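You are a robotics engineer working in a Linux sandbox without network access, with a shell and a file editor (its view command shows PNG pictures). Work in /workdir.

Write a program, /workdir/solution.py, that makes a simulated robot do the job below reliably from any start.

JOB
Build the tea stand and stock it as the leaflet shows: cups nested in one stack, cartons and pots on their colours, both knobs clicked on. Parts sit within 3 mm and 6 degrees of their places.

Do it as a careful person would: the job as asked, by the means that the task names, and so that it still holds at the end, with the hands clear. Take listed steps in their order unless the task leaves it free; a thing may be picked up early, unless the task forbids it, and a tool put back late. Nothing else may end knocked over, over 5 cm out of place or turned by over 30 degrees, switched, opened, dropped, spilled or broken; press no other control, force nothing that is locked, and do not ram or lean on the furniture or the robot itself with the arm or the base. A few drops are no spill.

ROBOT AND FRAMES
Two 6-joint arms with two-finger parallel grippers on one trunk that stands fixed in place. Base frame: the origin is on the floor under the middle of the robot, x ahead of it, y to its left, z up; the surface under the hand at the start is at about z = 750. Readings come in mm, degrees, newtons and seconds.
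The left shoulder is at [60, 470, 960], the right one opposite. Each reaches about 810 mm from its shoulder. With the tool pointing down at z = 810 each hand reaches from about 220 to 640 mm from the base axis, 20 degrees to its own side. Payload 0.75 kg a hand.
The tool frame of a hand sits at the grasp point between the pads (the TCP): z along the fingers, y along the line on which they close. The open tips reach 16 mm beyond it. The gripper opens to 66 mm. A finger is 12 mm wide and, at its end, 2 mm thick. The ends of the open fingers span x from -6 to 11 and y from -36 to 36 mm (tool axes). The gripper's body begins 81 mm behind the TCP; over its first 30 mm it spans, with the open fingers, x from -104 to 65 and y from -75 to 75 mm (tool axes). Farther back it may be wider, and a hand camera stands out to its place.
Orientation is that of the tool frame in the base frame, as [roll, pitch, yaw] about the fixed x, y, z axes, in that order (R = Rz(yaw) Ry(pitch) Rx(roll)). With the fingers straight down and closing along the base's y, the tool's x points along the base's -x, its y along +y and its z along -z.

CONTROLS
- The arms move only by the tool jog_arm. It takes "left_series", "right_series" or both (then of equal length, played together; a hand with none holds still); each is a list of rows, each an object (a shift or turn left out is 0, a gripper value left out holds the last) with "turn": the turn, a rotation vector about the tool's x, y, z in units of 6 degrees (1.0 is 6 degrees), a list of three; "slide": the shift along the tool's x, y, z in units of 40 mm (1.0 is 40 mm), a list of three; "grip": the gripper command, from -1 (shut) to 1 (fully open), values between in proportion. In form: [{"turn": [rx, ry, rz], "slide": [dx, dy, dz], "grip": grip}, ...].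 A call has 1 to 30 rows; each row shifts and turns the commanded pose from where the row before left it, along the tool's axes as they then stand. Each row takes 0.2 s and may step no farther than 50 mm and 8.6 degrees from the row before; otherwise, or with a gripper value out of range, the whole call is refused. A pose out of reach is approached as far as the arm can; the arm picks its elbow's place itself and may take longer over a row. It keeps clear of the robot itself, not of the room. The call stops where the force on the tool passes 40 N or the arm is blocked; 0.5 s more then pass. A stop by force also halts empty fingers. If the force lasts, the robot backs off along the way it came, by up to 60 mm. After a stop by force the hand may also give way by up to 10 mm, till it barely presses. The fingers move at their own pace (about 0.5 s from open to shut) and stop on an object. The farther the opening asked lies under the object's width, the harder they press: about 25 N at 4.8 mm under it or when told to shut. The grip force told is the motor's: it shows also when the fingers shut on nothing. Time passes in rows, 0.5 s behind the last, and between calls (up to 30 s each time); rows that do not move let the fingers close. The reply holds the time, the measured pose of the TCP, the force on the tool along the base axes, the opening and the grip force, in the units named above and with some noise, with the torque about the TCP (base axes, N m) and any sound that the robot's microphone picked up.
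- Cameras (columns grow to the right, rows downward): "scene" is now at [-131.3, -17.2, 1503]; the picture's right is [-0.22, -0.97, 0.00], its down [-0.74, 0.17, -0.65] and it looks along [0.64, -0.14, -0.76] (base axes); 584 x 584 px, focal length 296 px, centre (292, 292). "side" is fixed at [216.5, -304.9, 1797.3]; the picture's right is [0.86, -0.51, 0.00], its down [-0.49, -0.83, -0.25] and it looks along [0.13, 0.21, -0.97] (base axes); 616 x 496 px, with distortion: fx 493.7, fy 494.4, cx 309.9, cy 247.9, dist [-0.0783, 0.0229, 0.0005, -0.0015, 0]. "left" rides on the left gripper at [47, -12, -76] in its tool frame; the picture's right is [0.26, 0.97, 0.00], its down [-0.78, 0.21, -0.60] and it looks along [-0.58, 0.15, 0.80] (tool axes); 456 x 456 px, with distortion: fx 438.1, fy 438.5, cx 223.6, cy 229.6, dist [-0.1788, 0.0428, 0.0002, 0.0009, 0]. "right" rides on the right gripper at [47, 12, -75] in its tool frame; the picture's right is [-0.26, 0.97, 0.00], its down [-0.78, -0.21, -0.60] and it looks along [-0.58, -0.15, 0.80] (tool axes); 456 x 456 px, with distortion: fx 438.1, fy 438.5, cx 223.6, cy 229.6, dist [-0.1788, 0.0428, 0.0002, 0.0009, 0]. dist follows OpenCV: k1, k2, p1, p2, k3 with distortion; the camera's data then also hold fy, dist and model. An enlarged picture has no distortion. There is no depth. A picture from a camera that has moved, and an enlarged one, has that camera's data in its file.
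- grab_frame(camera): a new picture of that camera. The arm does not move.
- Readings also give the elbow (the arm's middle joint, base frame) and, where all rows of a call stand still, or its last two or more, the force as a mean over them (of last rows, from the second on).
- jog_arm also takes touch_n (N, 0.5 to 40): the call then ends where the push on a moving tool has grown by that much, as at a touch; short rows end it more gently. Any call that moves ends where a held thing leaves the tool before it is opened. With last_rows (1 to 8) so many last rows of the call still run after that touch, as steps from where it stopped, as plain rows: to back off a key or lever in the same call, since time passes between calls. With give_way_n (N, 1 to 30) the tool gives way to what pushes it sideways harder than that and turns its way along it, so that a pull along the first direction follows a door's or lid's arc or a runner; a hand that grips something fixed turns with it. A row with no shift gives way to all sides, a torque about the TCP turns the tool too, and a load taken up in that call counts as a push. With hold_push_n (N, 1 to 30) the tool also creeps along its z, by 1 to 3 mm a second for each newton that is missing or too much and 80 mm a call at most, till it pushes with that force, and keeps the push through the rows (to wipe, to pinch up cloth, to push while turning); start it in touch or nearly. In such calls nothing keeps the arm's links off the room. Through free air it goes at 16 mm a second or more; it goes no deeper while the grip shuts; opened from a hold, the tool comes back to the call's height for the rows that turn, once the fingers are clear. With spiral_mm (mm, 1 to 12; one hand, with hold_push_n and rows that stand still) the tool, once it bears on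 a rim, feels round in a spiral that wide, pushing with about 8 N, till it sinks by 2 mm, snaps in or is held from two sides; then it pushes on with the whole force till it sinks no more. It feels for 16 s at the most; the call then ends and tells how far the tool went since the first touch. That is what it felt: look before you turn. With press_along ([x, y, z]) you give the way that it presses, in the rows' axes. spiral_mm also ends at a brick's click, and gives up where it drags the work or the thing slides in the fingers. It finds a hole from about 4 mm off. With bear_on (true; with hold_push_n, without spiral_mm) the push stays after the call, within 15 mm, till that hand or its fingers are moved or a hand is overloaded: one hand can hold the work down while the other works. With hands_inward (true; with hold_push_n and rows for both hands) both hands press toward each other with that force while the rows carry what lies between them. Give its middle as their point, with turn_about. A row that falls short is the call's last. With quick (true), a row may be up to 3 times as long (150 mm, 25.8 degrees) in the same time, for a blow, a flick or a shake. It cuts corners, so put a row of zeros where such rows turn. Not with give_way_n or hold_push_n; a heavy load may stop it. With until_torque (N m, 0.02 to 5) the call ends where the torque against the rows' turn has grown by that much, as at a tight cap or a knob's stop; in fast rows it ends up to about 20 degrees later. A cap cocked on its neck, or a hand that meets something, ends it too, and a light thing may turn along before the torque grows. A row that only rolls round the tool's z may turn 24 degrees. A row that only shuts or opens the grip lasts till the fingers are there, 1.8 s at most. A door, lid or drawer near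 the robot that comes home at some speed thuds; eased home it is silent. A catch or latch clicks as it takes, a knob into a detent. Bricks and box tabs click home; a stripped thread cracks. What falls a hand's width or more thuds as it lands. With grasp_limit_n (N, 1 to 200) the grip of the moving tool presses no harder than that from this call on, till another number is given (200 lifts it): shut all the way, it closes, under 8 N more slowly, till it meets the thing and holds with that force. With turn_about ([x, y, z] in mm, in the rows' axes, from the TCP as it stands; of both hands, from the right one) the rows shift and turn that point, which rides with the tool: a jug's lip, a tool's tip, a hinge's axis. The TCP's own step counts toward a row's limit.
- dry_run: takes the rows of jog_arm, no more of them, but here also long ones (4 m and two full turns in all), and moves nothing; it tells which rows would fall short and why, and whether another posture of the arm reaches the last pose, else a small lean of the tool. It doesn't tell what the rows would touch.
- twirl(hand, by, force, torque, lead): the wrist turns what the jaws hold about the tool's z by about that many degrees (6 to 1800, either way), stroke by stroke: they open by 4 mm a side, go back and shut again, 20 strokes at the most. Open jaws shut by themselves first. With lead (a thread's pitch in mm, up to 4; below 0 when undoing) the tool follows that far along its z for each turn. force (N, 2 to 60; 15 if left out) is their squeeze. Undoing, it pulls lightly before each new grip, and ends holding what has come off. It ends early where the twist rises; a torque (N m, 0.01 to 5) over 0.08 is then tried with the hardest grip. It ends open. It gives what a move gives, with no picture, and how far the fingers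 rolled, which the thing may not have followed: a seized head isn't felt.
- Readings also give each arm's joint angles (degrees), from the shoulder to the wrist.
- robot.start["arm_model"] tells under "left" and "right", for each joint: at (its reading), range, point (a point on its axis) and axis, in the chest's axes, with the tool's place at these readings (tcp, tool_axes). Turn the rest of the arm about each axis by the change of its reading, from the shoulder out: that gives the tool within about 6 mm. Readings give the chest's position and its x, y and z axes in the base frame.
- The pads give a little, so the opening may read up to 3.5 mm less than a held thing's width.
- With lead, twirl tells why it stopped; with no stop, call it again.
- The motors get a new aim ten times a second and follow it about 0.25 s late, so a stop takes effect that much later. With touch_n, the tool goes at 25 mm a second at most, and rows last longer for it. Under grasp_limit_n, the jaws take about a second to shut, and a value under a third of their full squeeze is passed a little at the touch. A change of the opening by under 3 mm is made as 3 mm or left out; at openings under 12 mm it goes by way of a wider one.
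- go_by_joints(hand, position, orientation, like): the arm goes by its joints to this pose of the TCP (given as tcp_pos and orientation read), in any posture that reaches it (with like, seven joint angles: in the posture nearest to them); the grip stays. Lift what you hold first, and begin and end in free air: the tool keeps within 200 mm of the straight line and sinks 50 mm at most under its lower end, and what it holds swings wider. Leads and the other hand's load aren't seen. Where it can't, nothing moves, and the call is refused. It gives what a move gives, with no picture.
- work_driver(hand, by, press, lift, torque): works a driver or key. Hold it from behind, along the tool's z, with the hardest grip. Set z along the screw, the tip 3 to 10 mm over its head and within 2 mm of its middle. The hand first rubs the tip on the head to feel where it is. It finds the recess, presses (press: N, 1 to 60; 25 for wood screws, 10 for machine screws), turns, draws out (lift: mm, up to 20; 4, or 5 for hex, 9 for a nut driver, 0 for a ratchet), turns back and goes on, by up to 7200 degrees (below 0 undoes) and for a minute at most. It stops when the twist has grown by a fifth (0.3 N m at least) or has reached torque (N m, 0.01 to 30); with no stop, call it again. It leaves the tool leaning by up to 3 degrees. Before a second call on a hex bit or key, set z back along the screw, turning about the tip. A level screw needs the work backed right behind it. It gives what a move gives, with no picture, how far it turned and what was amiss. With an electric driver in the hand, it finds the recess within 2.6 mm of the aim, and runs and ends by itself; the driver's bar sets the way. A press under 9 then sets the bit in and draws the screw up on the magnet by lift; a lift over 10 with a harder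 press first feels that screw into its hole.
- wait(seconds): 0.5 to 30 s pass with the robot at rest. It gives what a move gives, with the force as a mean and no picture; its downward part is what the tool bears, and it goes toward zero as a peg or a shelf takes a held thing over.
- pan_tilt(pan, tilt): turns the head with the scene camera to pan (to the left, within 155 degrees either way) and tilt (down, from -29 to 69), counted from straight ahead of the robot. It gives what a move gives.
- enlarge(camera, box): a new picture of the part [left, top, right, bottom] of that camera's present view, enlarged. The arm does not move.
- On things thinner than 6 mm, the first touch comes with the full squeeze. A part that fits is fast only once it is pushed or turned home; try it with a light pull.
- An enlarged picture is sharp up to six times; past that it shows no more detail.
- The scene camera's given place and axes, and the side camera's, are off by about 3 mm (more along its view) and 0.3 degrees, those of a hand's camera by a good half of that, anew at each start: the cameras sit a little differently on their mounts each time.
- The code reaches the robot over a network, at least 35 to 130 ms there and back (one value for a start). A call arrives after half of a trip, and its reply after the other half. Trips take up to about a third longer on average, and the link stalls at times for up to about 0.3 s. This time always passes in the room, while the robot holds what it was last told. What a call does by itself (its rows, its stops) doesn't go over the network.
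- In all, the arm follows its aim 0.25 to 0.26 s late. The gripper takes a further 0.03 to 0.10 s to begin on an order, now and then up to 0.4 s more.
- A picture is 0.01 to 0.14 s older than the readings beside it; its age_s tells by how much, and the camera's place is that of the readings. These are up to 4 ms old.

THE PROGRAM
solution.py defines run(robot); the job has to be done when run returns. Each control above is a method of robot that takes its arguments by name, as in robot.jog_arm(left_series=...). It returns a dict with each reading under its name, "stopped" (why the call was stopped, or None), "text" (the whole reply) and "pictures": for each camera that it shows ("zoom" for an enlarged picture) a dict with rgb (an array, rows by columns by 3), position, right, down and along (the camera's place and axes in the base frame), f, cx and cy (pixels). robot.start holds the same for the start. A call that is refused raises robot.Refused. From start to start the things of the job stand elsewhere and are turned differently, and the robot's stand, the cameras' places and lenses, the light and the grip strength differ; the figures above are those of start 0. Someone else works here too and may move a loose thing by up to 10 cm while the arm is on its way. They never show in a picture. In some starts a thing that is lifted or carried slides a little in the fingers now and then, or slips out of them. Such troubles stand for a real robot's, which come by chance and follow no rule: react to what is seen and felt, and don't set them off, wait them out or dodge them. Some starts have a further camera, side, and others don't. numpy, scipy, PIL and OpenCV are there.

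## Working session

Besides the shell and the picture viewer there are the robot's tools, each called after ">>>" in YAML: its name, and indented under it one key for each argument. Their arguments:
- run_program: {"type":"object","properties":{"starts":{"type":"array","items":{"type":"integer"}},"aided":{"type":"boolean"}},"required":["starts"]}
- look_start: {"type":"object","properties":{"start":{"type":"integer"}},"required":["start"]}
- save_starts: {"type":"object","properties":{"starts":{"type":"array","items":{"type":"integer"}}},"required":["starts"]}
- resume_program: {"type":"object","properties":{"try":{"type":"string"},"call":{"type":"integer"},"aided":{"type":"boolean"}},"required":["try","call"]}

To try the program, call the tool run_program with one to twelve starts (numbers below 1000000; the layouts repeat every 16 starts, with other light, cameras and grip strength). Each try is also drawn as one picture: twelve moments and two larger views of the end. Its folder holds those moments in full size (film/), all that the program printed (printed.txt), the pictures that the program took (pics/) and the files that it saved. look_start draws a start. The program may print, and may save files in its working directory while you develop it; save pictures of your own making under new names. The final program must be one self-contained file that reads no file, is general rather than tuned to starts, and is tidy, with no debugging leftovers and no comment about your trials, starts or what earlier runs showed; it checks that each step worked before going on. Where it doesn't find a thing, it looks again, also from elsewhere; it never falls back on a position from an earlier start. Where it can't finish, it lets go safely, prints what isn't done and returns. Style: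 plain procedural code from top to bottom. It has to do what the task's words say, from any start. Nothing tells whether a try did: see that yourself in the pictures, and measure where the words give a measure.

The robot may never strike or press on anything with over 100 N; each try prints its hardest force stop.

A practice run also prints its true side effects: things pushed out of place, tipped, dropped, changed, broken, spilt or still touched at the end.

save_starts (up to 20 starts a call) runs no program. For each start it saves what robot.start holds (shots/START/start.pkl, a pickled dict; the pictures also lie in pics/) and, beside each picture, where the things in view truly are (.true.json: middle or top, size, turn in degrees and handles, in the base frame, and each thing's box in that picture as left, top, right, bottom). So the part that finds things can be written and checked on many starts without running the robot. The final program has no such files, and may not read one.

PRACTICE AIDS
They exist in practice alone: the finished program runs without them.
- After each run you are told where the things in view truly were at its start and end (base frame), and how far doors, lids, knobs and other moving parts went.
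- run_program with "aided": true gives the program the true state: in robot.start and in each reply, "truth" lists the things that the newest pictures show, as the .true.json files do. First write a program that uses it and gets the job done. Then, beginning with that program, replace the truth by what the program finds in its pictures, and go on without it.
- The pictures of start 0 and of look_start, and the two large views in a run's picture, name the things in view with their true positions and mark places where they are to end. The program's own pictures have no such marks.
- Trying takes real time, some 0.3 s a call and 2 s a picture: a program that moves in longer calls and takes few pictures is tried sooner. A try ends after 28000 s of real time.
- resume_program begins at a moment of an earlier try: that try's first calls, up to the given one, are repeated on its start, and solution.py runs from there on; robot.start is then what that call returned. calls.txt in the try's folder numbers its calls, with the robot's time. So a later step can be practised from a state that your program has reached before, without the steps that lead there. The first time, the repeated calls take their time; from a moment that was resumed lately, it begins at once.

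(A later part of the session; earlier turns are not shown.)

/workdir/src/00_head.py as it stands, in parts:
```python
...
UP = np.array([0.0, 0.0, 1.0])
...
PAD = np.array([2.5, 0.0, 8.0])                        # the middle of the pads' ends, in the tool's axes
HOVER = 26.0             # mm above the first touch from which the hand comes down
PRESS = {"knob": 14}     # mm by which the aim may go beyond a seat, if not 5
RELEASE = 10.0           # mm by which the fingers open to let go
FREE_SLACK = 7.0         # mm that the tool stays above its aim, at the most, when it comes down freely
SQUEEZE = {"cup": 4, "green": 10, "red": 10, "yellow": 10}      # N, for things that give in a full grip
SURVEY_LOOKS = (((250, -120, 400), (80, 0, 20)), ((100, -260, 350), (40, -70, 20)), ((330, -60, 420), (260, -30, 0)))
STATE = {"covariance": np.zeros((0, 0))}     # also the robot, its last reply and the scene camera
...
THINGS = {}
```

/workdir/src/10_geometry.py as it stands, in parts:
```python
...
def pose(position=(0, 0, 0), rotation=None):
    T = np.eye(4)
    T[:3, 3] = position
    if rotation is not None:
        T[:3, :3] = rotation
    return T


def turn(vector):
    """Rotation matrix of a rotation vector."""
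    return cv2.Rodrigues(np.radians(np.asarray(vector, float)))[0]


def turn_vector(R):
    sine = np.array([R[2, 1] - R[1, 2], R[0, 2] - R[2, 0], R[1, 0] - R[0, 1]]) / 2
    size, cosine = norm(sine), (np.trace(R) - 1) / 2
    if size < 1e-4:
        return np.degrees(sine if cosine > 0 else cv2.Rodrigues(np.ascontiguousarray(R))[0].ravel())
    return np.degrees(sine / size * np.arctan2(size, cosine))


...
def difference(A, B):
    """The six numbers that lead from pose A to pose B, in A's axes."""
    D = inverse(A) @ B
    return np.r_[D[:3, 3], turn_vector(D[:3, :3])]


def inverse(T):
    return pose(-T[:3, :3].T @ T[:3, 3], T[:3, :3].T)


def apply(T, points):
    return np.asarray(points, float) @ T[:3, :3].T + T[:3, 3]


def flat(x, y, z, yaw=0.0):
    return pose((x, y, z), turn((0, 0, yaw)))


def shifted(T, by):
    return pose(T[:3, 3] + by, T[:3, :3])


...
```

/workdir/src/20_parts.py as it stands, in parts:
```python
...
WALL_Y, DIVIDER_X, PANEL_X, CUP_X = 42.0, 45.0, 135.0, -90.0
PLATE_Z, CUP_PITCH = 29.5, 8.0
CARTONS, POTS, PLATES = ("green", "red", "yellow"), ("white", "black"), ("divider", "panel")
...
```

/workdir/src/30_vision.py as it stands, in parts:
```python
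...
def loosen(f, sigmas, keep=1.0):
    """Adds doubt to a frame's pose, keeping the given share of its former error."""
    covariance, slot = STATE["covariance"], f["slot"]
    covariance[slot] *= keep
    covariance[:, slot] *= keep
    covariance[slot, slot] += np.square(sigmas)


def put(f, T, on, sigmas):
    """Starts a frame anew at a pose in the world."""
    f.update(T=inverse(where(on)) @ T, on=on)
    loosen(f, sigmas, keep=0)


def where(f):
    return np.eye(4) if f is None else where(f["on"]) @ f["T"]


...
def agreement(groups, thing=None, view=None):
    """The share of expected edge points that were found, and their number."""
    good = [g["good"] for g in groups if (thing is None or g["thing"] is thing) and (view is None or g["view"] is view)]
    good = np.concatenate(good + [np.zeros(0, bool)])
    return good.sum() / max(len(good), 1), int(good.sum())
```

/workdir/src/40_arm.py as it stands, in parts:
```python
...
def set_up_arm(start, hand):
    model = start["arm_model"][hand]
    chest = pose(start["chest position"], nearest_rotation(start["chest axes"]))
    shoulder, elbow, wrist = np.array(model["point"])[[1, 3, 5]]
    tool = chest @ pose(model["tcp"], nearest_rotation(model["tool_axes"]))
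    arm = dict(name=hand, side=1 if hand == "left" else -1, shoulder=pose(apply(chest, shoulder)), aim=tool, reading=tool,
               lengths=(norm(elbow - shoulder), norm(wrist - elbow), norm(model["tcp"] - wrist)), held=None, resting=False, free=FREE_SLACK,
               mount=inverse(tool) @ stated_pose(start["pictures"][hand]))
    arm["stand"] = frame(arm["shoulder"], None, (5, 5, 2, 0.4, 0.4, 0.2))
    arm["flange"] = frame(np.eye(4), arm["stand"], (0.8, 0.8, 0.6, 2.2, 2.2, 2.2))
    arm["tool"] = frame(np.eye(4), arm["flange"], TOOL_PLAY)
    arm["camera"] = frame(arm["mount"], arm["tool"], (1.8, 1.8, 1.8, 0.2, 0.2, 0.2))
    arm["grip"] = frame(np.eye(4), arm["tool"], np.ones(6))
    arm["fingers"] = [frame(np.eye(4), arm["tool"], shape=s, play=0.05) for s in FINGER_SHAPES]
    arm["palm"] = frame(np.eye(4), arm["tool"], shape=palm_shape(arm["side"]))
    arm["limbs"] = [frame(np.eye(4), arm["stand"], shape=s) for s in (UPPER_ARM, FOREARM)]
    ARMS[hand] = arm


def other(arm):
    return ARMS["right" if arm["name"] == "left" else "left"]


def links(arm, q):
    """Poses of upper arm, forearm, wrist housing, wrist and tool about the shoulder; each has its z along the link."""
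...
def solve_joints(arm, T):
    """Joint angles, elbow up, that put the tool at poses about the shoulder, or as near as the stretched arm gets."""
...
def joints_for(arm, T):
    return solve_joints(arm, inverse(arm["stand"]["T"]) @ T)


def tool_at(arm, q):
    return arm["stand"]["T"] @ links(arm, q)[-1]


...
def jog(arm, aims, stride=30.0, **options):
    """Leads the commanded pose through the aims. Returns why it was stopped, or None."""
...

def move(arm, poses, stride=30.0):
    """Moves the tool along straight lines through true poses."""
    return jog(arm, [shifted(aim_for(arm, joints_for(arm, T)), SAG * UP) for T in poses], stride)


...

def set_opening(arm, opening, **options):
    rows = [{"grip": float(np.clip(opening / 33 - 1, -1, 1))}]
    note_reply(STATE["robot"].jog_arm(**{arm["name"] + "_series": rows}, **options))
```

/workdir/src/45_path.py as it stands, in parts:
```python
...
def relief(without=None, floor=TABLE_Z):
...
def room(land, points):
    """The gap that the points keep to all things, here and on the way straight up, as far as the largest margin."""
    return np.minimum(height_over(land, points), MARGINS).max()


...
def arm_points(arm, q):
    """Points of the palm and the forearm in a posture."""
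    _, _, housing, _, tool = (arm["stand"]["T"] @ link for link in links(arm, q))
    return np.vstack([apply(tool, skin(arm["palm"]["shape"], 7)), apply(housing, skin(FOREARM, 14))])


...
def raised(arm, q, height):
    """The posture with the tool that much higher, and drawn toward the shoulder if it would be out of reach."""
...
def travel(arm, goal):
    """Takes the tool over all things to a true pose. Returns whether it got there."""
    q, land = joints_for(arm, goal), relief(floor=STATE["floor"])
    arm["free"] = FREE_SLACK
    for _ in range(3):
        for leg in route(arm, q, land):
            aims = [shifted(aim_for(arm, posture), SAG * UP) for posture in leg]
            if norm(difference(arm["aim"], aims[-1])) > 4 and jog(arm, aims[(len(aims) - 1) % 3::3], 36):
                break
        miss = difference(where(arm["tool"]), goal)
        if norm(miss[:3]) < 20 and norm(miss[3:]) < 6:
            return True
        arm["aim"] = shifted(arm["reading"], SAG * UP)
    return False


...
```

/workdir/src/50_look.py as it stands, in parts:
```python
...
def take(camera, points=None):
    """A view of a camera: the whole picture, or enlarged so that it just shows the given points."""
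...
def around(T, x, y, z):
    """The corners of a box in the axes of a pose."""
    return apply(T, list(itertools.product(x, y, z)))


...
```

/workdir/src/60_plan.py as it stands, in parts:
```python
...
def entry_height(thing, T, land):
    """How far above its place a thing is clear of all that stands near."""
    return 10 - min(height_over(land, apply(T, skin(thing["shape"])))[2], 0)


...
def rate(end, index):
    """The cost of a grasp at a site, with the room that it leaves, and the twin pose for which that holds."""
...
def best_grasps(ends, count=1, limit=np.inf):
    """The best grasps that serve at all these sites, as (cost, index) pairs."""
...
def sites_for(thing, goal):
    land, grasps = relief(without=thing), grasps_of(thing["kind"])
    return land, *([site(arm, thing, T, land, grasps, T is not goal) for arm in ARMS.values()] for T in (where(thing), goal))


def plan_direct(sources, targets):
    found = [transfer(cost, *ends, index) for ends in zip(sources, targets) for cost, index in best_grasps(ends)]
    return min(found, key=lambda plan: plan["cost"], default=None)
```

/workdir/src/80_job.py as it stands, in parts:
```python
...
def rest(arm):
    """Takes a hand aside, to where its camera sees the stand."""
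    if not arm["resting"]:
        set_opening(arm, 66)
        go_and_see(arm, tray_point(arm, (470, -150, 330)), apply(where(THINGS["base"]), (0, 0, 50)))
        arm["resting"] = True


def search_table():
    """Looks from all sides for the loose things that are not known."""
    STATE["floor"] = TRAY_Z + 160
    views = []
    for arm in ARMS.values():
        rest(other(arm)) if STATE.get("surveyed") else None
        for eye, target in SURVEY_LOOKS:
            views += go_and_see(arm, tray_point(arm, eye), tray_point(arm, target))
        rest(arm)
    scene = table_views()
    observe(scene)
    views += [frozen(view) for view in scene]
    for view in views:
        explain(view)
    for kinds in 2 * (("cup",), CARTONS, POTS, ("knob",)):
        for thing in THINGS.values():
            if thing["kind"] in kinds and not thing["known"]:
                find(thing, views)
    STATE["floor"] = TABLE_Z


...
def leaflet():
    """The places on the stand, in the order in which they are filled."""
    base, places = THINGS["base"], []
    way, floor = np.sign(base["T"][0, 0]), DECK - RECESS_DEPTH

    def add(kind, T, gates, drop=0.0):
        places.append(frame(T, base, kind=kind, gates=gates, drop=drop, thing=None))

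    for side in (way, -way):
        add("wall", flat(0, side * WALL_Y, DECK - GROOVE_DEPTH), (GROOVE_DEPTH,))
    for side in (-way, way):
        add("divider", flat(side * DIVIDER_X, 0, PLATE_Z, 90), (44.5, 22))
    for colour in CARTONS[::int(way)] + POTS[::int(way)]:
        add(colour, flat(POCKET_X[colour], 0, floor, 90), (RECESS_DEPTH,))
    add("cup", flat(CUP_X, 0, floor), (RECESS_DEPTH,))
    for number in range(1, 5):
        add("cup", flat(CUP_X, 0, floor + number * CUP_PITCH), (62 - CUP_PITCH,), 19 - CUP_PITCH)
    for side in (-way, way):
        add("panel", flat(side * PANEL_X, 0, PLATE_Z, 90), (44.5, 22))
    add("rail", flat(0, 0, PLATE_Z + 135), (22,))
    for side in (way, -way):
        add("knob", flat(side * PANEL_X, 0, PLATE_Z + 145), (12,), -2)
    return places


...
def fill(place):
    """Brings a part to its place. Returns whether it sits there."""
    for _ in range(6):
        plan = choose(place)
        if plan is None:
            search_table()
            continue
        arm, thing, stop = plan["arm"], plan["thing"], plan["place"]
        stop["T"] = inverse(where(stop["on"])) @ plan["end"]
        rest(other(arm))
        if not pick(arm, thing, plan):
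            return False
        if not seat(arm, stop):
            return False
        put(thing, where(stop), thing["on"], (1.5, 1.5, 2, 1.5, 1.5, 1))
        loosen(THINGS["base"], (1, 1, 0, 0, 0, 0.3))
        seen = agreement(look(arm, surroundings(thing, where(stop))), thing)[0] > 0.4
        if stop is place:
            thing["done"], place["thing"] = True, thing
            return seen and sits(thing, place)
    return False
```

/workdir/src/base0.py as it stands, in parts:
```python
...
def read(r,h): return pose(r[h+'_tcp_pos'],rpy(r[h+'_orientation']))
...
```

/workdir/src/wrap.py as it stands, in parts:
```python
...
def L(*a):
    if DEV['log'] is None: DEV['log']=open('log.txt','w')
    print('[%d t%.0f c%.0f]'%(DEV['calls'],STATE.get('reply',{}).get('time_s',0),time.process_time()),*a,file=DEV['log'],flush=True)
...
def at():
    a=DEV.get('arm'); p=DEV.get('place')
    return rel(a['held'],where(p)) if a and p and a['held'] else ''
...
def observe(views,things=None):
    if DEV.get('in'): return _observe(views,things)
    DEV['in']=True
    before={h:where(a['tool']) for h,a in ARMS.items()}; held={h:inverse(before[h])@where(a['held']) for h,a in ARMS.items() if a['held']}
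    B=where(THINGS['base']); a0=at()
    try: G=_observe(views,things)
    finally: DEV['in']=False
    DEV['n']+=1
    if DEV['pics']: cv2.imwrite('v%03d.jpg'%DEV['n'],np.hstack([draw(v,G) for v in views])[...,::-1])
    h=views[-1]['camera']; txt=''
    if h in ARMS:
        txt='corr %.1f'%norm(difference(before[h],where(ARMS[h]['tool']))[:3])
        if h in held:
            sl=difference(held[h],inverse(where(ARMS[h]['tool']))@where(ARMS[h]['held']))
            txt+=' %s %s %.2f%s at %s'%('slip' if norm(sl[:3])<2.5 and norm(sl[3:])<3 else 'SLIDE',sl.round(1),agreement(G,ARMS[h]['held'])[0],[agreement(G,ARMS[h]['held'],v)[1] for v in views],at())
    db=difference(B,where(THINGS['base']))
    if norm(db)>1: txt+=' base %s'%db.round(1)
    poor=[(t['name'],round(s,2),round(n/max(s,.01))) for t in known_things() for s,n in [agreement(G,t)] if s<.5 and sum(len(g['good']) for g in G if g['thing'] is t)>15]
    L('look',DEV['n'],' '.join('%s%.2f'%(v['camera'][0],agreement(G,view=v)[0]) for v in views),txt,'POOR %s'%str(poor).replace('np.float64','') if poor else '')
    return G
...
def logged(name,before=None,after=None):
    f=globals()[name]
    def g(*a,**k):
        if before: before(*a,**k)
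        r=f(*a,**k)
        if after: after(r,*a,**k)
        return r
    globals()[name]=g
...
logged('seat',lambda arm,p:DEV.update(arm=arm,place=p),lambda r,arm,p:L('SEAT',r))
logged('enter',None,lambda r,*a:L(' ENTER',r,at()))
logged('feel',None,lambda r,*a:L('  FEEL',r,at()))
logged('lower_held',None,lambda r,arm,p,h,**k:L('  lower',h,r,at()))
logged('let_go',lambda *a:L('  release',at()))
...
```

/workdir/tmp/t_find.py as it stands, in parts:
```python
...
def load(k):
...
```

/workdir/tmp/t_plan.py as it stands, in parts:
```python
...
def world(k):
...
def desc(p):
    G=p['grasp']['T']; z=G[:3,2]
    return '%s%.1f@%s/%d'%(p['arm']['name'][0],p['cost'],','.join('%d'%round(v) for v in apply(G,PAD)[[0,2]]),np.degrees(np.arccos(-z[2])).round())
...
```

```bash
cd /workdir; cp -r src src_old2; python - <<'E'
import re
def sub(f,a,b,n=1):
    s=open(f).read(); assert a in s,(f,a); open(f,'w').write(s.replace(a,b) if n==0 else s.replace(a,b,n))
f='src/00_head.py'
sub(f,'''PRESS = {"knob": 14}     # mm by which the aim may go beyond a seat, if not 5
''','')
sub(f,'''FREE_SLACK = 7.0         # mm that the tool stays above its aim, at the most, when it comes down freely
''','''SLACK_UP, SLACK_DOWN = -7.0, 5.5       # mm that the tool stays above its aim after rising and after sinking
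FRICTION = np.array([0, 1.0, 0.85, 0, 0.25, 0])       # degrees that a joint's aim turns back before the joint follows
AGILITY = np.array([0.002, 0.1, 0.002, 1, 1, 1])      # how readily each joint takes on a fine correction
PECKS = ((0, 0), (0, 0), (0, 0.7), (0.7, -0.4), (-0.7, -0.4), (0, 0), (0, -1.1), (1.1, 0.6), (-1.1, 0.6), (0, 0))
''')
sub(f,'''SQUEEZE = {"cup": 4, "green": 10, "red": 10, "yellow": 10}      # N, for things that give in a full grip''','''SQUEEZE = {"cup": 4}     # N, for things that give in a full grip''')
f='src/20_parts.py'
sub(f,'PLATE_Z, CUP_PITCH = 29.5, 8.0','CUP_PITCH = 8.0')
f='src/40_arm.py'
sub(f,'held=None, resting=False, free=FREE_SLACK,\n               mount','held=None, resting=False,\n               mount')
s=open(f).read()
i=s.index('def move(arm'); j=s.index('def set_opening')
s=s[:i]+'''def turn_joints(arm, by, stride=14.0):
    """Moves the aim by as much as turns the joints by these angles."""
    q = solve_joints(arm, inverse(arm["shoulder"]) @ arm["aim"])
    return jog(arm, [arm["shoulder"] @ links(arm, q + by)[-1]], stride)


def joints_toward(arm, goal):
    return joints_for(arm, goal) - joints_for(arm, where(arm["tool"]))


'''+s[j:]
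open(f,'w').write(s)
sub('src/45_path.py','''    arm["free"] = FREE_SLACK
''','''    arm["free"] = []
''')
E
cat > src/70_handle.py <<'E'
# ---------------------------------------------------------------- fine moves
# The joints' friction is steady only while they keep turning one way. So the tool comes down to its goal without
# ever rising, and the light wrist makes up for what it strays to the side.

def look(arm, points):
    """Corrects what is believed, from the hand's own camera and from enlarged views of the points by the other two."""
    cameras = ["scene"] + ([other(arm)["name"]] if other(arm)["resting"] else [])
    return observe([take(camera, points) for camera in cameras] + [take(arm["name"])])


def surroundings(thing, T, margin=25):
    low, high = thing["shape"]["low"] - margin, thing["shape"]["high"] + margin
    return around(T, *zip(low, high))


def slack(arm):
    """How far the tool is above its aim: some millimetres when it has come down freely, and more where it presses."""
    return arm["reading"][2, 3] - arm["aim"][2, 3]


def push(arm):
    """By how many millimetres the slack exceeds that of a free descent."""
    return slack(arm) - min(max(arm["free"][-4:] + [SLACK_DOWN - 1.5] + [SLACK_DOWN + 2] * (len(arm["free"]) < 2)), SLACK_DOWN + 3)


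def vertical(arm, height):
    """The turns of the joints that raise or lower the tool, with what their friction first takes up."""
    tool = where(arm["tool"])
    sunk = np.clip((slack(arm) - SLACK_UP) / (SLACK_DOWN - SLACK_UP), 0, 1)
    way = np.clip(joints_toward(arm, shifted(tool, np.sign(height) * UP)) / 0.04, -1, 1)
    backlash = sunk if height > 0 else max(0.75 - sunk, 0)
    return joints_toward(arm, shifted(tool, height * UP)) + backlash * FRICTION * way


def sideways(arm, point, shift, yaw):
    """The turns of the joints, those of the wrist above all, that shift a point of the tool and turn it about the vertical."""
    tool, gear = where(arm["tool"]), arm["flange"]["gear"]
    fine = shift * min(1, 2.5 / max(norm(shift), 1e-6))
    J = np.vstack([tool[:3, :3] @ (gear[:3] + np.radians(np.cross(gear[3:].T, point)).T), tool[2, :3] @ gear[3:]])
    return AGILITY * (J.T @ np.linalg.solve(J * AGILITY @ J.T, np.r_[fine, yaw])) + joints_toward(arm, shifted(tool, shift - fine))


def align(arm, goal, tolerance):
    """Turns the tool as in the goal and brings it over the goal, at its present height."""
    for _ in range(4):
        tool = where(arm["tool"])
        over = shifted(goal, (tool[2, 3] - goal[2, 3]) * UP)
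        miss = difference(tool, over)
        if norm(miss[3:]) < tolerance and norm(miss[:3]) < 2.5:
            break
        turn_joints(arm, joints_toward(arm, over))
    arm["free"] = []


def descend(arm, point, goal, least=3.0, press=5.0, leeway=0.0, exact=np.inf):
    """Lowers the tool in ever smaller steps till a point of it is as in the goal pose, and as exactly as asked.

    Returns False where it comes to bear on something."""
    last, waits = None, 0
    for _ in range(45):
        tool = where(arm["tool"])
        error = apply(goal, point) - apply(tool, point)
        aside = error * (1, 1, 0) * max(0, 1 - leeway / max(norm(error[:2]), 1e-6))
        down = error[2] < -0.6
        if not down and norm(aside) < exact + 0.06 * waits:
            return True
        waits += not down
        yaw = turn_vector(goal[:3, :3] @ tool[:3, :3].T)[2]
        drop = max(error[2], min(-least, 0.45 * error[2]), -30) if down else 0
        shift = (0.55 if drop < -5 else 0.75) * aside + (0 if last is None else 0.2 * (aside - last))
        by = sideways(arm, point, shift, 0.5 * np.sign(yaw) * max(abs(yaw) - 0.08 - leeway / 2, 0))
        last = aside
        if turn_joints(arm, by + (vertical(arm, min(drop, -1.3)) if down else 0)):
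            return False
        if down and apply(where(arm["tool"]), point)[2] - apply(tool, point)[2] < min(0.7 * drop, -0.9) and push(arm) < press:
            arm["free"].append(slack(arm))
        elif push(arm) > press:
            return False
    return False


def rise(arm, height):
    """Lifts the tool straight up by about that much, or as far as the arm reaches."""
    top = where(arm["tool"])[2, 3] + height
    for _ in range(4):
        lack = top - where(arm["tool"])[2, 3]
        if lack < 3:
            break
        by = joints_toward(arm, tool_at(arm, raised(arm, arm["q"], lack + max(slack(arm) - SLACK_DOWN, 0)))) + vertical(arm, 0.01)
        turn_joints(arm, by, 10)
    arm["free"] = []


def relax(arm):
    """Takes the push out of the arm, so that the hand does not sink."""
    if slack(arm) > SLACK_DOWN:
        turn_joints(arm, joints_toward(arm, shifted(where(arm["tool"]), (slack(arm) - SLACK_DOWN + 2) * UP)))


# ---------------------------------------------------------------- taking hold and letting go

def holds(arm):
    return arm["held"] is not None and arm["opening"] > arm["grasp"]["width"] - (11 if arm["grasp"]["width"] > 12 else 4.2)


def attach(arm, thing, grasp):
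    """Lets a thing ride with the hand that has shut on it, squared up between the pads."""
    T = inverse(where(arm["tool"])) @ where(thing)
    nominal = inverse(grasp["T"])
    pad = apply(inverse(T), PAD)
    if not thing["shape"]["round"]:
        R = turn(np.degrees(np.cross(T[:3, :3] @ nominal[1, :3], (0, 1, 0)))) @ T[:3, :3]
        T = pose(PAD - R @ pad, R)
    T[1, 3] -= apply(T, apply(grasp["T"], PAD))[1]
    put(arm["grip"], where(arm["tool"]), arm["tool"], (0.8, 0.25, 0.8, 0.5, 1.0, 0.5))
    put(thing, where(arm["tool"]) @ T, arm["grip"], np.full(6, 0.05))
    arm.update(held=thing, grasp=grasp)


def let_go(arm, carrier):
    thing = arm["held"]
    relax(arm)
    put(thing, where(thing), carrier, (0.8, 0.8, 0.8, 1, 1, 0.5))
    arm["held"] = None
    set_opening(arm, arm["grasp"]["width"] + RELEASE)
    rise(arm, arm["grasp"]["depth"] + 15)


def pick(arm, thing, plan):
    """Takes a thing from where it stands. Returns whether the hand holds it."""
    grasp = plan["grasp"]
    put(thing, plan["start"], thing["on"], (1.2, 1.2, 0.3, 0.3, 0.3, 0.1 if thing["shape"]["round"] else 1.2))
    arm["resting"] = False
    set_opening(arm, grasp["opening"])
    if not travel(arm, shifted(where(thing) @ grasp["T"], (grasp["depth"] + HOVER) * UP)):
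        return False
    for height in (grasp["depth"] + 4, 0):
        if agreement(look(arm, surroundings(thing, where(thing))), thing)[0] < 0.4:
            thing["known"] = False
            rise(arm, 50)
            return False
        if height:
            align(arm, where(thing) @ grasp["T"], 1.0)
        if not descend(arm, PAD, shifted(where(thing) @ grasp["T"], height * UP), exact=1.0):
            rise(arm, grasp["depth"] + HOVER)
            return False
    set_opening(arm, 0, grasp_limit_n=SQUEEZE.get(thing["kind"], 200))
    attach(arm, thing, grasp)
    rise(arm, 25)
    return holds(arm)


# ---------------------------------------------------------------- putting things in their places
# A place is a frame with "gates": the heights above it at which the thing has to be exactly over it.

def hand_pose(arm, T):
    """The pose of the tool that brings what it holds to T."""
    return T @ inverse(where(arm["held"])) @ where(arm["tool"])


def lower_held(arm, place, offset, **options):
    """Lowers the foot of what the hand holds to a point in the axes of its place."""
    foot = (inverse(where(arm["tool"])) @ where(arm["held"]))[:3, 3]
    return descend(arm, foot, hand_pose(arm, where(place) @ pose(offset)), **options)


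def height_in(thing, place):
    return where(thing)[2, 3] - where(place)[2, 3]


def look_held(arm, place, touched=False):
    """Looks at what the hand holds and at its place. Returns whether it is still seen in the hand."""
    thing = arm["held"]
    loosen(arm["grip"], (0.5, 0.1, 0.5, 0.2, 0.7, 0.2))
    if touched:
        loosen(arm["grip"], (1, 0.3, 1, 0.5, 2, 0.3))
        loosen(THINGS["base"], (1.5, 1.5, 0, 0, 0, 0.5))
    points = np.vstack([surroundings(thing, T) for T in (where(place), where(thing))])
    return holds(arm) and agreement(look(arm, points), thing)[0] > 0.35


def enter(arm, place, aside):
    """Lowers what the hand holds through the gates of its place till it is down or bears on something."""
    for number, gate in enumerate(place["gates"]):
        leeway = 0.4 * number
        if height_in(arm["held"], place) > gate + 15:
            if not lower_held(arm, place, (*aside, gate + 9), leeway=leeway) or not look_held(arm, place):
                return
        if height_in(arm["held"], place) > gate - 2:
            if not (lower_held(arm, place, (*aside, gate + 2), least=1.5, press=3, leeway=leeway, exact=0.5)
                    and lower_held(arm, place, (*aside, gate - 2.5), least=1.5, press=3, leeway=leeway)):
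                return
    lower_held(arm, place, (0, 0, place["drop"] - 1), least=2.5, press=4, leeway=1.2)


def seat(arm, place):
    """Takes what the hand holds to its place. Returns whether it is seen to be down in it."""
    thing = arm["held"]
    clear = max(entry_height(thing, where(place), relief()) - 10, place["gates"][0])
    if not travel(arm, hand_pose(arm, shifted(where(place), (clear + HOVER) * UP))) or not look_held(arm, place):
        return False
    for aside in PECKS:
        if height_in(thing, place) > clear + 12:
            align(arm, hand_pose(arm, where(place)), 0.5)
            if clear > place["gates"][0] + 10:
                lower_held(arm, place, (0, 0, clear + 3), exact=1.0)
        enter(arm, place, aside)
        relax(arm)
        if not look_held(arm, place, True):
            return False
        height, turned = height_in(thing, place), norm(difference(where(place), where(thing))[3:5])
        if height < place["drop"] + 1.6 and turned < 3:
            return True
        gate = min([gate for gate in place["gates"] if gate > height - 5], default=height)
        rise(arm, (gate + 9 if turned < 2 else clear + HOVER) - height)
        if not look_held(arm, place):
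            return False
    return False


E
python - <<'E'
def sub(f,a,b,n=1):
    s=open(f).read(); assert a in s,(f,a); open(f,'w').write(s.replace(a,b) if n==0 else s.replace(a,b,n))
f='/workdir/src/80_job.py'
sub(f,'''rest(other(arm)) if STATE.get("surveyed") else None''','rest(other(arm))')
sub(f,'PLATE_Z','DECK',0); sub(f,'(44.5, 22)','(48, 23.5)',0)
sub(f,'''        if not seat(arm, stop):
            return False
''','''        if not seat(arm, stop):
            return False
        let_go(arm, THINGS["base"] if stop is place else THINGS["tray"])
''')
f='/workdir/src/wrap.py'
sub(f,'''logged('feel',None,lambda r,*a:L('  FEEL',r,at()))\n''','')
sub(f,"L(' ENTER',r,at())","L(' ENTER',a[-1],at())")
sub(f,"L('  lower',h,r,at())","L('  lower',round(float(h[2]),1),r,at())")
E
sed -i 's/29\.5/26/g; s/164\.5/161/g; s/174\.5/171/g' tmp/t_plan.py; grep -n "move(\|corrected_aim" src/[0-9]*.py; export OMP_NUM_THREADS=1 OPENBLAS_NUM_THREADS=1; (python tmp/t_plan.py 0 1 2 3 4 5 6 7 > tmp/p1.txt & python tmp/t_plan.py 8 9 10 11 12 13 14 15 > tmp/p2.txt; wait); cat tmp/p1.txt tmp/p2.txt | sed 's/np.float64//g' | tr ' ' '\n' | grep -E "^[0-9]+$|rail|NONE|R[lr]|\(" | tr '\n' ' ' | sed 's/ \([0-9]* [0-9]* rail\)/\n\1/g'
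```

```text
0 8 rail:NONE[[], [(0.5)], [(1.4)], [(0.0)]] rail:r2.9@-75,9/8 knob1:Rl3.9@0,11/30[
1 4 rail:NONE[[], [(1.8)], [(0.8)]] farwall:NONE[[(0.6)], [(0.2)], [(4.7)]] firstdi:(7)r7.3@-32,57/38 greenca:Rr3.3@0,63/15[ 45 firstpa:NONE[[], [(0.4)], [(0.3)], rail:NONE[[], [(1.9)], [(1.0)]] knob1:Rl4.7@0,11/38[
2 6 rail:NONE[[], [(0.7)], [(1.9)], [(0.0)]] rail:r3.1@-75,9/8 knob1:Rl3.9@0,11/38[
3 3 rail:NONE[[(2.3)], [(4.4)], [(0.2)], [(0.3)]] firstdi:(8)r8.3@-32,57/38 firstpa:NONE[[], [(0.4)], [(0.0)], rail:NONE[[], [(0.2)], [(0.3)]]
4 8 rail:NONE[[(6.9)], [(11.0)], [(0.6)], [(0.7)]] firstdi:NONE[[], [(1.2)], [(0.2)], [(4.1)]] greenca:(8)Rr3.5@-14,63/8[ 45 redcart:Rr1.8@0,63/0[ 45 yellowc:(7)Rr2.6@0,63/0[ 45 firstpa:NONE[[], [(0.4)], [(0.1)], rail:NONE[[], [(1.0)], [(1.1)]] knob1:Rl4.4@0,11/22[ 0
5 6 rail:NONE[[], [(2.0)], [(2.0)], [(0.1)]] rail:(7)r7.3@50,9/22 knob1:Rl4.3@0,11/38[
6 7 rail:NONE[[(6.4)], [(1.9)], [(0.4)], [(0.1)]] firstpa:NONE[[], [(0.4)], [(0.1)], rail:(7)r6.9@-50,9/30 knob1:Rl3.5@0,11/15[
7 6 rail:NONE[[(5.7)], [(2.5)], [(0.4)], [(0.2)]] firstpa:NONE[[], [(0.4)], [(0.1)], rail:NONE[[], [(0.8)], [(0.2)]] knob1:Rl3.5@0,11/15[
8 5 rail:NONE[[(1.5)], [(4.8)], [(0.1)], [(0.3)]] firstdi:NONE[[], [(0.7)], [(0.0)], [(5.0)]] firstpa:NONE[[], [(0.4)], [(0.0)], rail:NONE[[], [(0.1)], [(0.7)]]
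9 3 rail:NONE[[(2.6)], [(5.6)], [(0.2)], [(0.4)]] firstdi:NONE[[], [(1.1)], [(0.0)], [(5.9)]] firstpa:NONE[[], [(0.4)], [(0.0)], rail:NONE[[], [(0.2)], [(0.8)]]
10 5 rail:NONE[[], [(3.8)], [(1.8)], [(0.2)]] redcart:Rr1.1@0,63/7[ 450 rail:NONE[[], [(2.1)], [(0.3)]] knob1:Rl4.0@0,11/38[
11 3 rail:NONE[[(2.0)], [(8.7)], [(0.1)], [(0.6)]] firstdi:NONE[[], [(0.7)], [(0.0)], firstpa:NONE[[], [(0.4)], [(0.0)], rail:NONE[[], [(0.1)], [(1.0)]]
12 7 rail:NONE[[], [(7.0)], [(1.2)], [(0.3)]] whitepo:Rr2.0@0,56/0[ 45 cup1:Rl0.6@0,53/8[ cup2:Rl1.9@0,53/8[ cup3:Rl1.9@0,53/15[ cup5:Rl1.9@0,53/8[ firstpa:NONE[[], [(0.4)], [(0.2)], rail:NONE[[], [(1.7)], [(0.5)]] knob1:Rl4.2@0,11/38[ 0
13 5 rail:NONE[[], [(5.8)], [(1.1)], [(0.4)]] greenca:Rr2.5@14,63/15[540 firstpa:NONE[[], [(0.4)], [(0.1)], rail:NONE[[], [(1.2)], [(0.7)]] knob1:Rl4.3@0,11/38[ 0
14 6 rail:NONE[[], [(0.8)], [(0.7)], [(0.0)]] rail:r3.3@75,9/7 knob1:Rl3.6@0,11/15[
15 13 rail:NONE[[(6.0)], [(7.2)], [(0.4)], [(0.5)]] firstdi:NONE[[], [(0.8)], [(0.1)], [(5.7)]] firstpa:NONE[[], [(0.4)], [(0.1)], rail:NONE[[], [(0.7)], [(1.0)]] knob1:Rl4.3@0,11/15[ 0 
```

```bash
cd /workdir; cat > tmp/t_rail.py <<'E'
exec(open('tmp/t_plan.py').read().split("if __name__")[0])
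for k in map(int,sys.argv[1:]):
    world(k); B=where(THINGS['base']); s=np.sign(THINGS['base']['T'][0,0]); out=[]
    rail=THINGS['rail']; tray=where(THINGS['tray'])
    for n,y in ((None,0),('near wall',-42),('far wall',42)):
        if n:
            land,S,T=sites_for(THINGS[n],B@flat(0,y*s,18)); p=plan_direct(S,T); out.append(n[:1]+':'+(desc(p) if p else 'NONE'))
            THINGS[n]['T']=inverse(tray)@B@flat(0,y*s,18)
        land,S,T=sites_for(rail,tray@flat(0,-145.7,10))
        if n: p=plan_direct(S,T); out.append('rail:'+(desc(p)+'/%.0f'%np.degrees(np.arcsin(p['grasp']['T'][2,1])) if p else 'NONE'))
        else: out.append(str([[round(float(c),1) for c,_ in best_grasps([e])] for e in S]))
    print(k,' '.join(out),flush=True)
E
export OMP_NUM_THREADS=1 OPENBLAS_NUM_THREADS=1; python tmp/t_rail.py $(seq 0 15)
```

```text
0 [[], [0.5]] n:r0.0@0,42/0 rail:r1.0@0,9/22/0 f:r0.2@0,42/0 rail:r1.1@0,9/15/0
1 [[], []] n:r0.3@-22,42/23 rail:NONE f:NONE rail:NONE
2 [[], [0.7]] n:r0.0@0,42/0 rail:r1.3@25,9/22/0 f:r0.2@0,42/8 rail:r1.4@25,9/15/0
3 [[2.3], [4.4]] n:l0.1@0,42/8 rail:l4.9@-75,9/30/0 f:l0.6@-22,42/30 rail:l5.7@-75,9/30/0
4 [[6.9], [11.0]] n:l0.3@-22,42/23 rail:NONE f:l3.2@-95,42/30 rail:NONE
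5 [[], [2.0]] n:r0.0@0,42/0 rail:r3.6@-50,9/30/0 f:r0.3@0,42/15 rail:r4.0@-50,9/30/0
6 [[6.4], [1.9]] n:l0.7@-22,42/23 rail:r4.7@-75,9/23/0 f:r0.4@-22,42/23 rail:r4.7@-75,9/23/0
7 [[5.7], [2.5]] n:r0.0@0,42/8 rail:r5.3@-75,9/30/0 f:r0.5@-22,42/23 rail:r5.8@-75,9/30/0
8 [[1.5], [4.8]] n:l0.0@0,42/0 rail:l2.7@-50,9/30/0 f:l0.4@0,42/23 rail:l3.2@-75,9/23/0
9 [[2.6], [5.6]] n:l0.0@0,42/8 rail:l5.5@-75,9/30/0 f:l0.6@-22,42/23 rail:l6.5@-75,9/30/0
10 [[], [3.8]] n:r0.1@0,42/8 rail:r7.7@-100,6/22/-22 f:r1.2@-22,42/30 rail:NONE
11 [[2.0], [8.7]] n:l0.0@0,42/0 rail:l4.0@-50,9/30/0 f:l0.4@-22,42/23 rail:l4.8@-75,9/23/0
12 [[], [7.0]] n:r0.3@0,42/15 rail:NONE f:r1.7@-68,42/30 rail:NONE
13 [[], [5.8]] n:r0.2@-22,42/15 rail:NONE f:r2.9@-68,42/30 rail:NONE
14 [[], [0.8]] n:r0.0@0,42/0 rail:r1.5@25,9/22/0 f:r0.3@0,42/8 rail:r1.7@50,9/15/0
15 [[6.0], [7.2]] n:l0.2@-22,42/15 rail:NONE f:l2.4@-68,42/38 rail:NONE
```

```bash
cd /workdir; cat > tmp/t_rail.py <<'E'
exec(open('tmp/t_plan.py').read().split("if __name__")[0])
_s=spots_of
def spots_of(kind):
    if kind!='rail': return _s(kind)
    return [(x,0,z,0,roll,24*np.cos(np.radians(roll))+10*abs(np.sin(np.radians(roll))),(x/100)**2+(roll/25)**2) for a in (0,20,40,60,72,110,125,140,148) for x in {a,-a} for roll,z in ((0,9),(-11,8),(11,8),(-22,7),(22,7),(-30,7),(30,7),(-38,7),(38,7),(-46,7),(46,7))]
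for k in map(int,sys.argv[1:]):
    world(k); B=where(THINGS['base']); s=np.sign(THINGS['base']['T'][0,0]); out=[]
    rail=THINGS['rail']; tray=where(THINGS['tray'])
    land,S,T=sites_for(rail,tray@flat(0,-145.7,10))
    for e in S:
        for c,i in best_grasps([e],3):
            G=e['grasps'][i]['T']; tool=rate(e,i)[1]@G; q=joints_for(e['arm'],tool)
            out.append('%s%.1f x%d l%d r%d e%d room %.0f;'%(e['arm']['name'][0],c,apply(G,PAD)[0],np.degrees(np.arcsin(G[0,2])),np.degrees(np.arcsin(G[2,1])),q[2],room(land,arm_points(e['arm'],q))))
    print(k,' '.join(out),flush=True)
E
export OMP_NUM_THREADS=1 OPENBLAS_NUM_THREADS=1; python tmp/t_rail.py $(seq 0 15); python - <<'E'
import pickle
s=pickle.load(open('/workdir/shots/0/start.pkl','rb')); print(s['arm_model']['right']['range'])
E
```

```text
0 l5.2 x-148 l45 r11 e31 room 14; l6.2 x-140 l37 r21 e39 room 9; l6.2 x-140 l29 r22 e33 room 10; r0.4 x-20 l22 r0 e45 room 18; r0.5 x20 l-22 r0 e46 room 18; r0.5 x-20 l29 r0 e50 room 18;
1 l9.7 x-148 l37 r29 e34 room 4; r7.7 x125 l-15 r21 e27 room 9; r8.8 x-148 l7 r-22 e26 room 9; r9.4 x140 l-7 r22 e25 room 9;
2 l6.6 x-140 l37 r21 e34 room 9; l6.6 x-148 l37 r21 e37 room 9; l6.7 x-140 l45 r22 e38 room 9; r0.6 x-40 l22 r0 e42 room 18; r0.6 x-20 l29 r0 e43 room 18; r0.6 x20 l-30 r0 e43 room 18;
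3 l1.4 x-60 l29 r11 e44 room 18; l1.5 x-40 l29 r11 e38 room 18; l1.5 x-60 l37 r10 e49 room 18; r1.9 x-72 l29 r-11 e37 room 18; r2.1 x-60 l29 r-11 e33 room 18; r2.4 x110 l-15 r10 e37 room 18;
4 l4.0 x-140 l37 r10 e33 room 18; l4.0 x-148 l37 r10 e35 room 18; l4.2 x-148 l29 r11 e32 room 18; r6.5 x125 l-15 r21 e30 room 9; r7.6 x-148 l7 r-22 e28 room 9; r8.2 x140 l-7 r22 e27 room 9;
5 r1.1 x-40 l22 r-11 e43 room 18; r1.2 x-20 l29 r-11 e43 room 18; r1.2 x-20 l22 r-11 e39 room 18;
6 l2.8 x-110 l29 r11 e35 room 18; l2.9 x-125 l29 r11 e39 room 18; l2.9 x-125 l37 r10 e43 room 18; r1.3 x-40 l29 r-11 e44 room 18; r1.3 x-60 l22 r-11 e43 room 18; r1.3 x-60 l29 r-11 e48 room 18;
7 l2.7 x-110 l29 r11 e36 room 18; l2.8 x-125 l29 r11 e40 room 18; l3.0 x125 l-22 r-11 e35 room 18; r1.5 x-60 l29 r-11 e44 room 18; r1.5 x-40 l29 r-11 e39 room 18; r1.5 x-60 l22 r-11 e39 room 18;
8 l1.1 x-40 l22 r11 e42 room 18; l1.1 x-40 l29 r11 e48 room 18; l1.1 x-60 l37 r0 e43 room 18; r2.2 x-72 l29 r-11 e33 room 18; r2.8 x-125 l15 r-11 e36 room 15; r2.9 x110 l-15 r10 e32 room 18;
9 l1.5 x-60 l29 r11 e43 room 18; l1.5 x-40 l29 r11 e38 room 18; l1.5 x-60 l22 r11 e38 room 18; r3.6 x-148 l15 r-11 e34 room 15; r3.9 x-140 l15 r-11 e32 room 15; r4.0 x-72 l22 r-22 e34 room 18;
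10 l9.7 x-148 l22 r29 e29 room 4; r2.3 x-72 l29 r-11 e33 room 18; r2.7 x110 l-15 r10 e33 room 18; r2.9 x-125 l15 r-11 e36 room 15;
11 l1.2 x-40 l29 r11 e44 room 18; l1.3 x-40 l22 r11 e39 room 18; l1.3 x-60 l22 r11 e44 room 18; r4.8 x-140 l22 r-11 e32 room 7; r5.4 x-140 l7 r-22 e33 room 16; r5.9 x-148 l7 r-22 e37 room 9;
12 l4.2 x-140 l29 r22 e36 room 18; l4.4 x-148 l22 r22 e33 room 18; l4.8 x-140 l22 r22 e31 room 18; r4.5 x-60 l22 r-22 e31 room 18; r4.5 x110 l-7 r22 e34 room 18; r4.6 x125 l-7 r22 e39 room 18;
13 l5.5 x-140 l22 r22 e33 room 18; l6.0 x-140 l29 r22 e38 room 9; l6.1 x-148 l29 r22 e40 room 9; r4.3 x-72 l22 r-22 e32 room 18; r4.7 x125 l-7 r22 e36 room 18; r4.8 x-140 l22 r-11 e31 room 9;
14 l3.4 x-140 l37 r10 e41 room 18; l3.4 x-140 l29 r11 e36 room 18; l3.5 x-148 l29 r11 e39 room 18; r0.7 x-40 l29 r0 e46 room 18; r0.7 x-20 l29 r0 e41 room 18; r0.7 x-40 l22 r0 e40 room 18;
15 l3.5 x-140 l29 r11 e35 room 18; l3.6 x-125 l29 r11 e32 room 18; l3.6 x-140 l37 r10 e38 room 18; r4.8 x-140 l22 r-11 e32 room 7; r5.1 x-140 l7 r-22 e36 room 16; r5.3 x125 l-7 r22 e32 room 18;
[[-175.0, 175.0], [-104.0, 70.0], [0.0, 0.0], [2.0, 178.0], [-175.0, 175.0], [-105.0, 126.0], [-175.0, 175.0]]
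```

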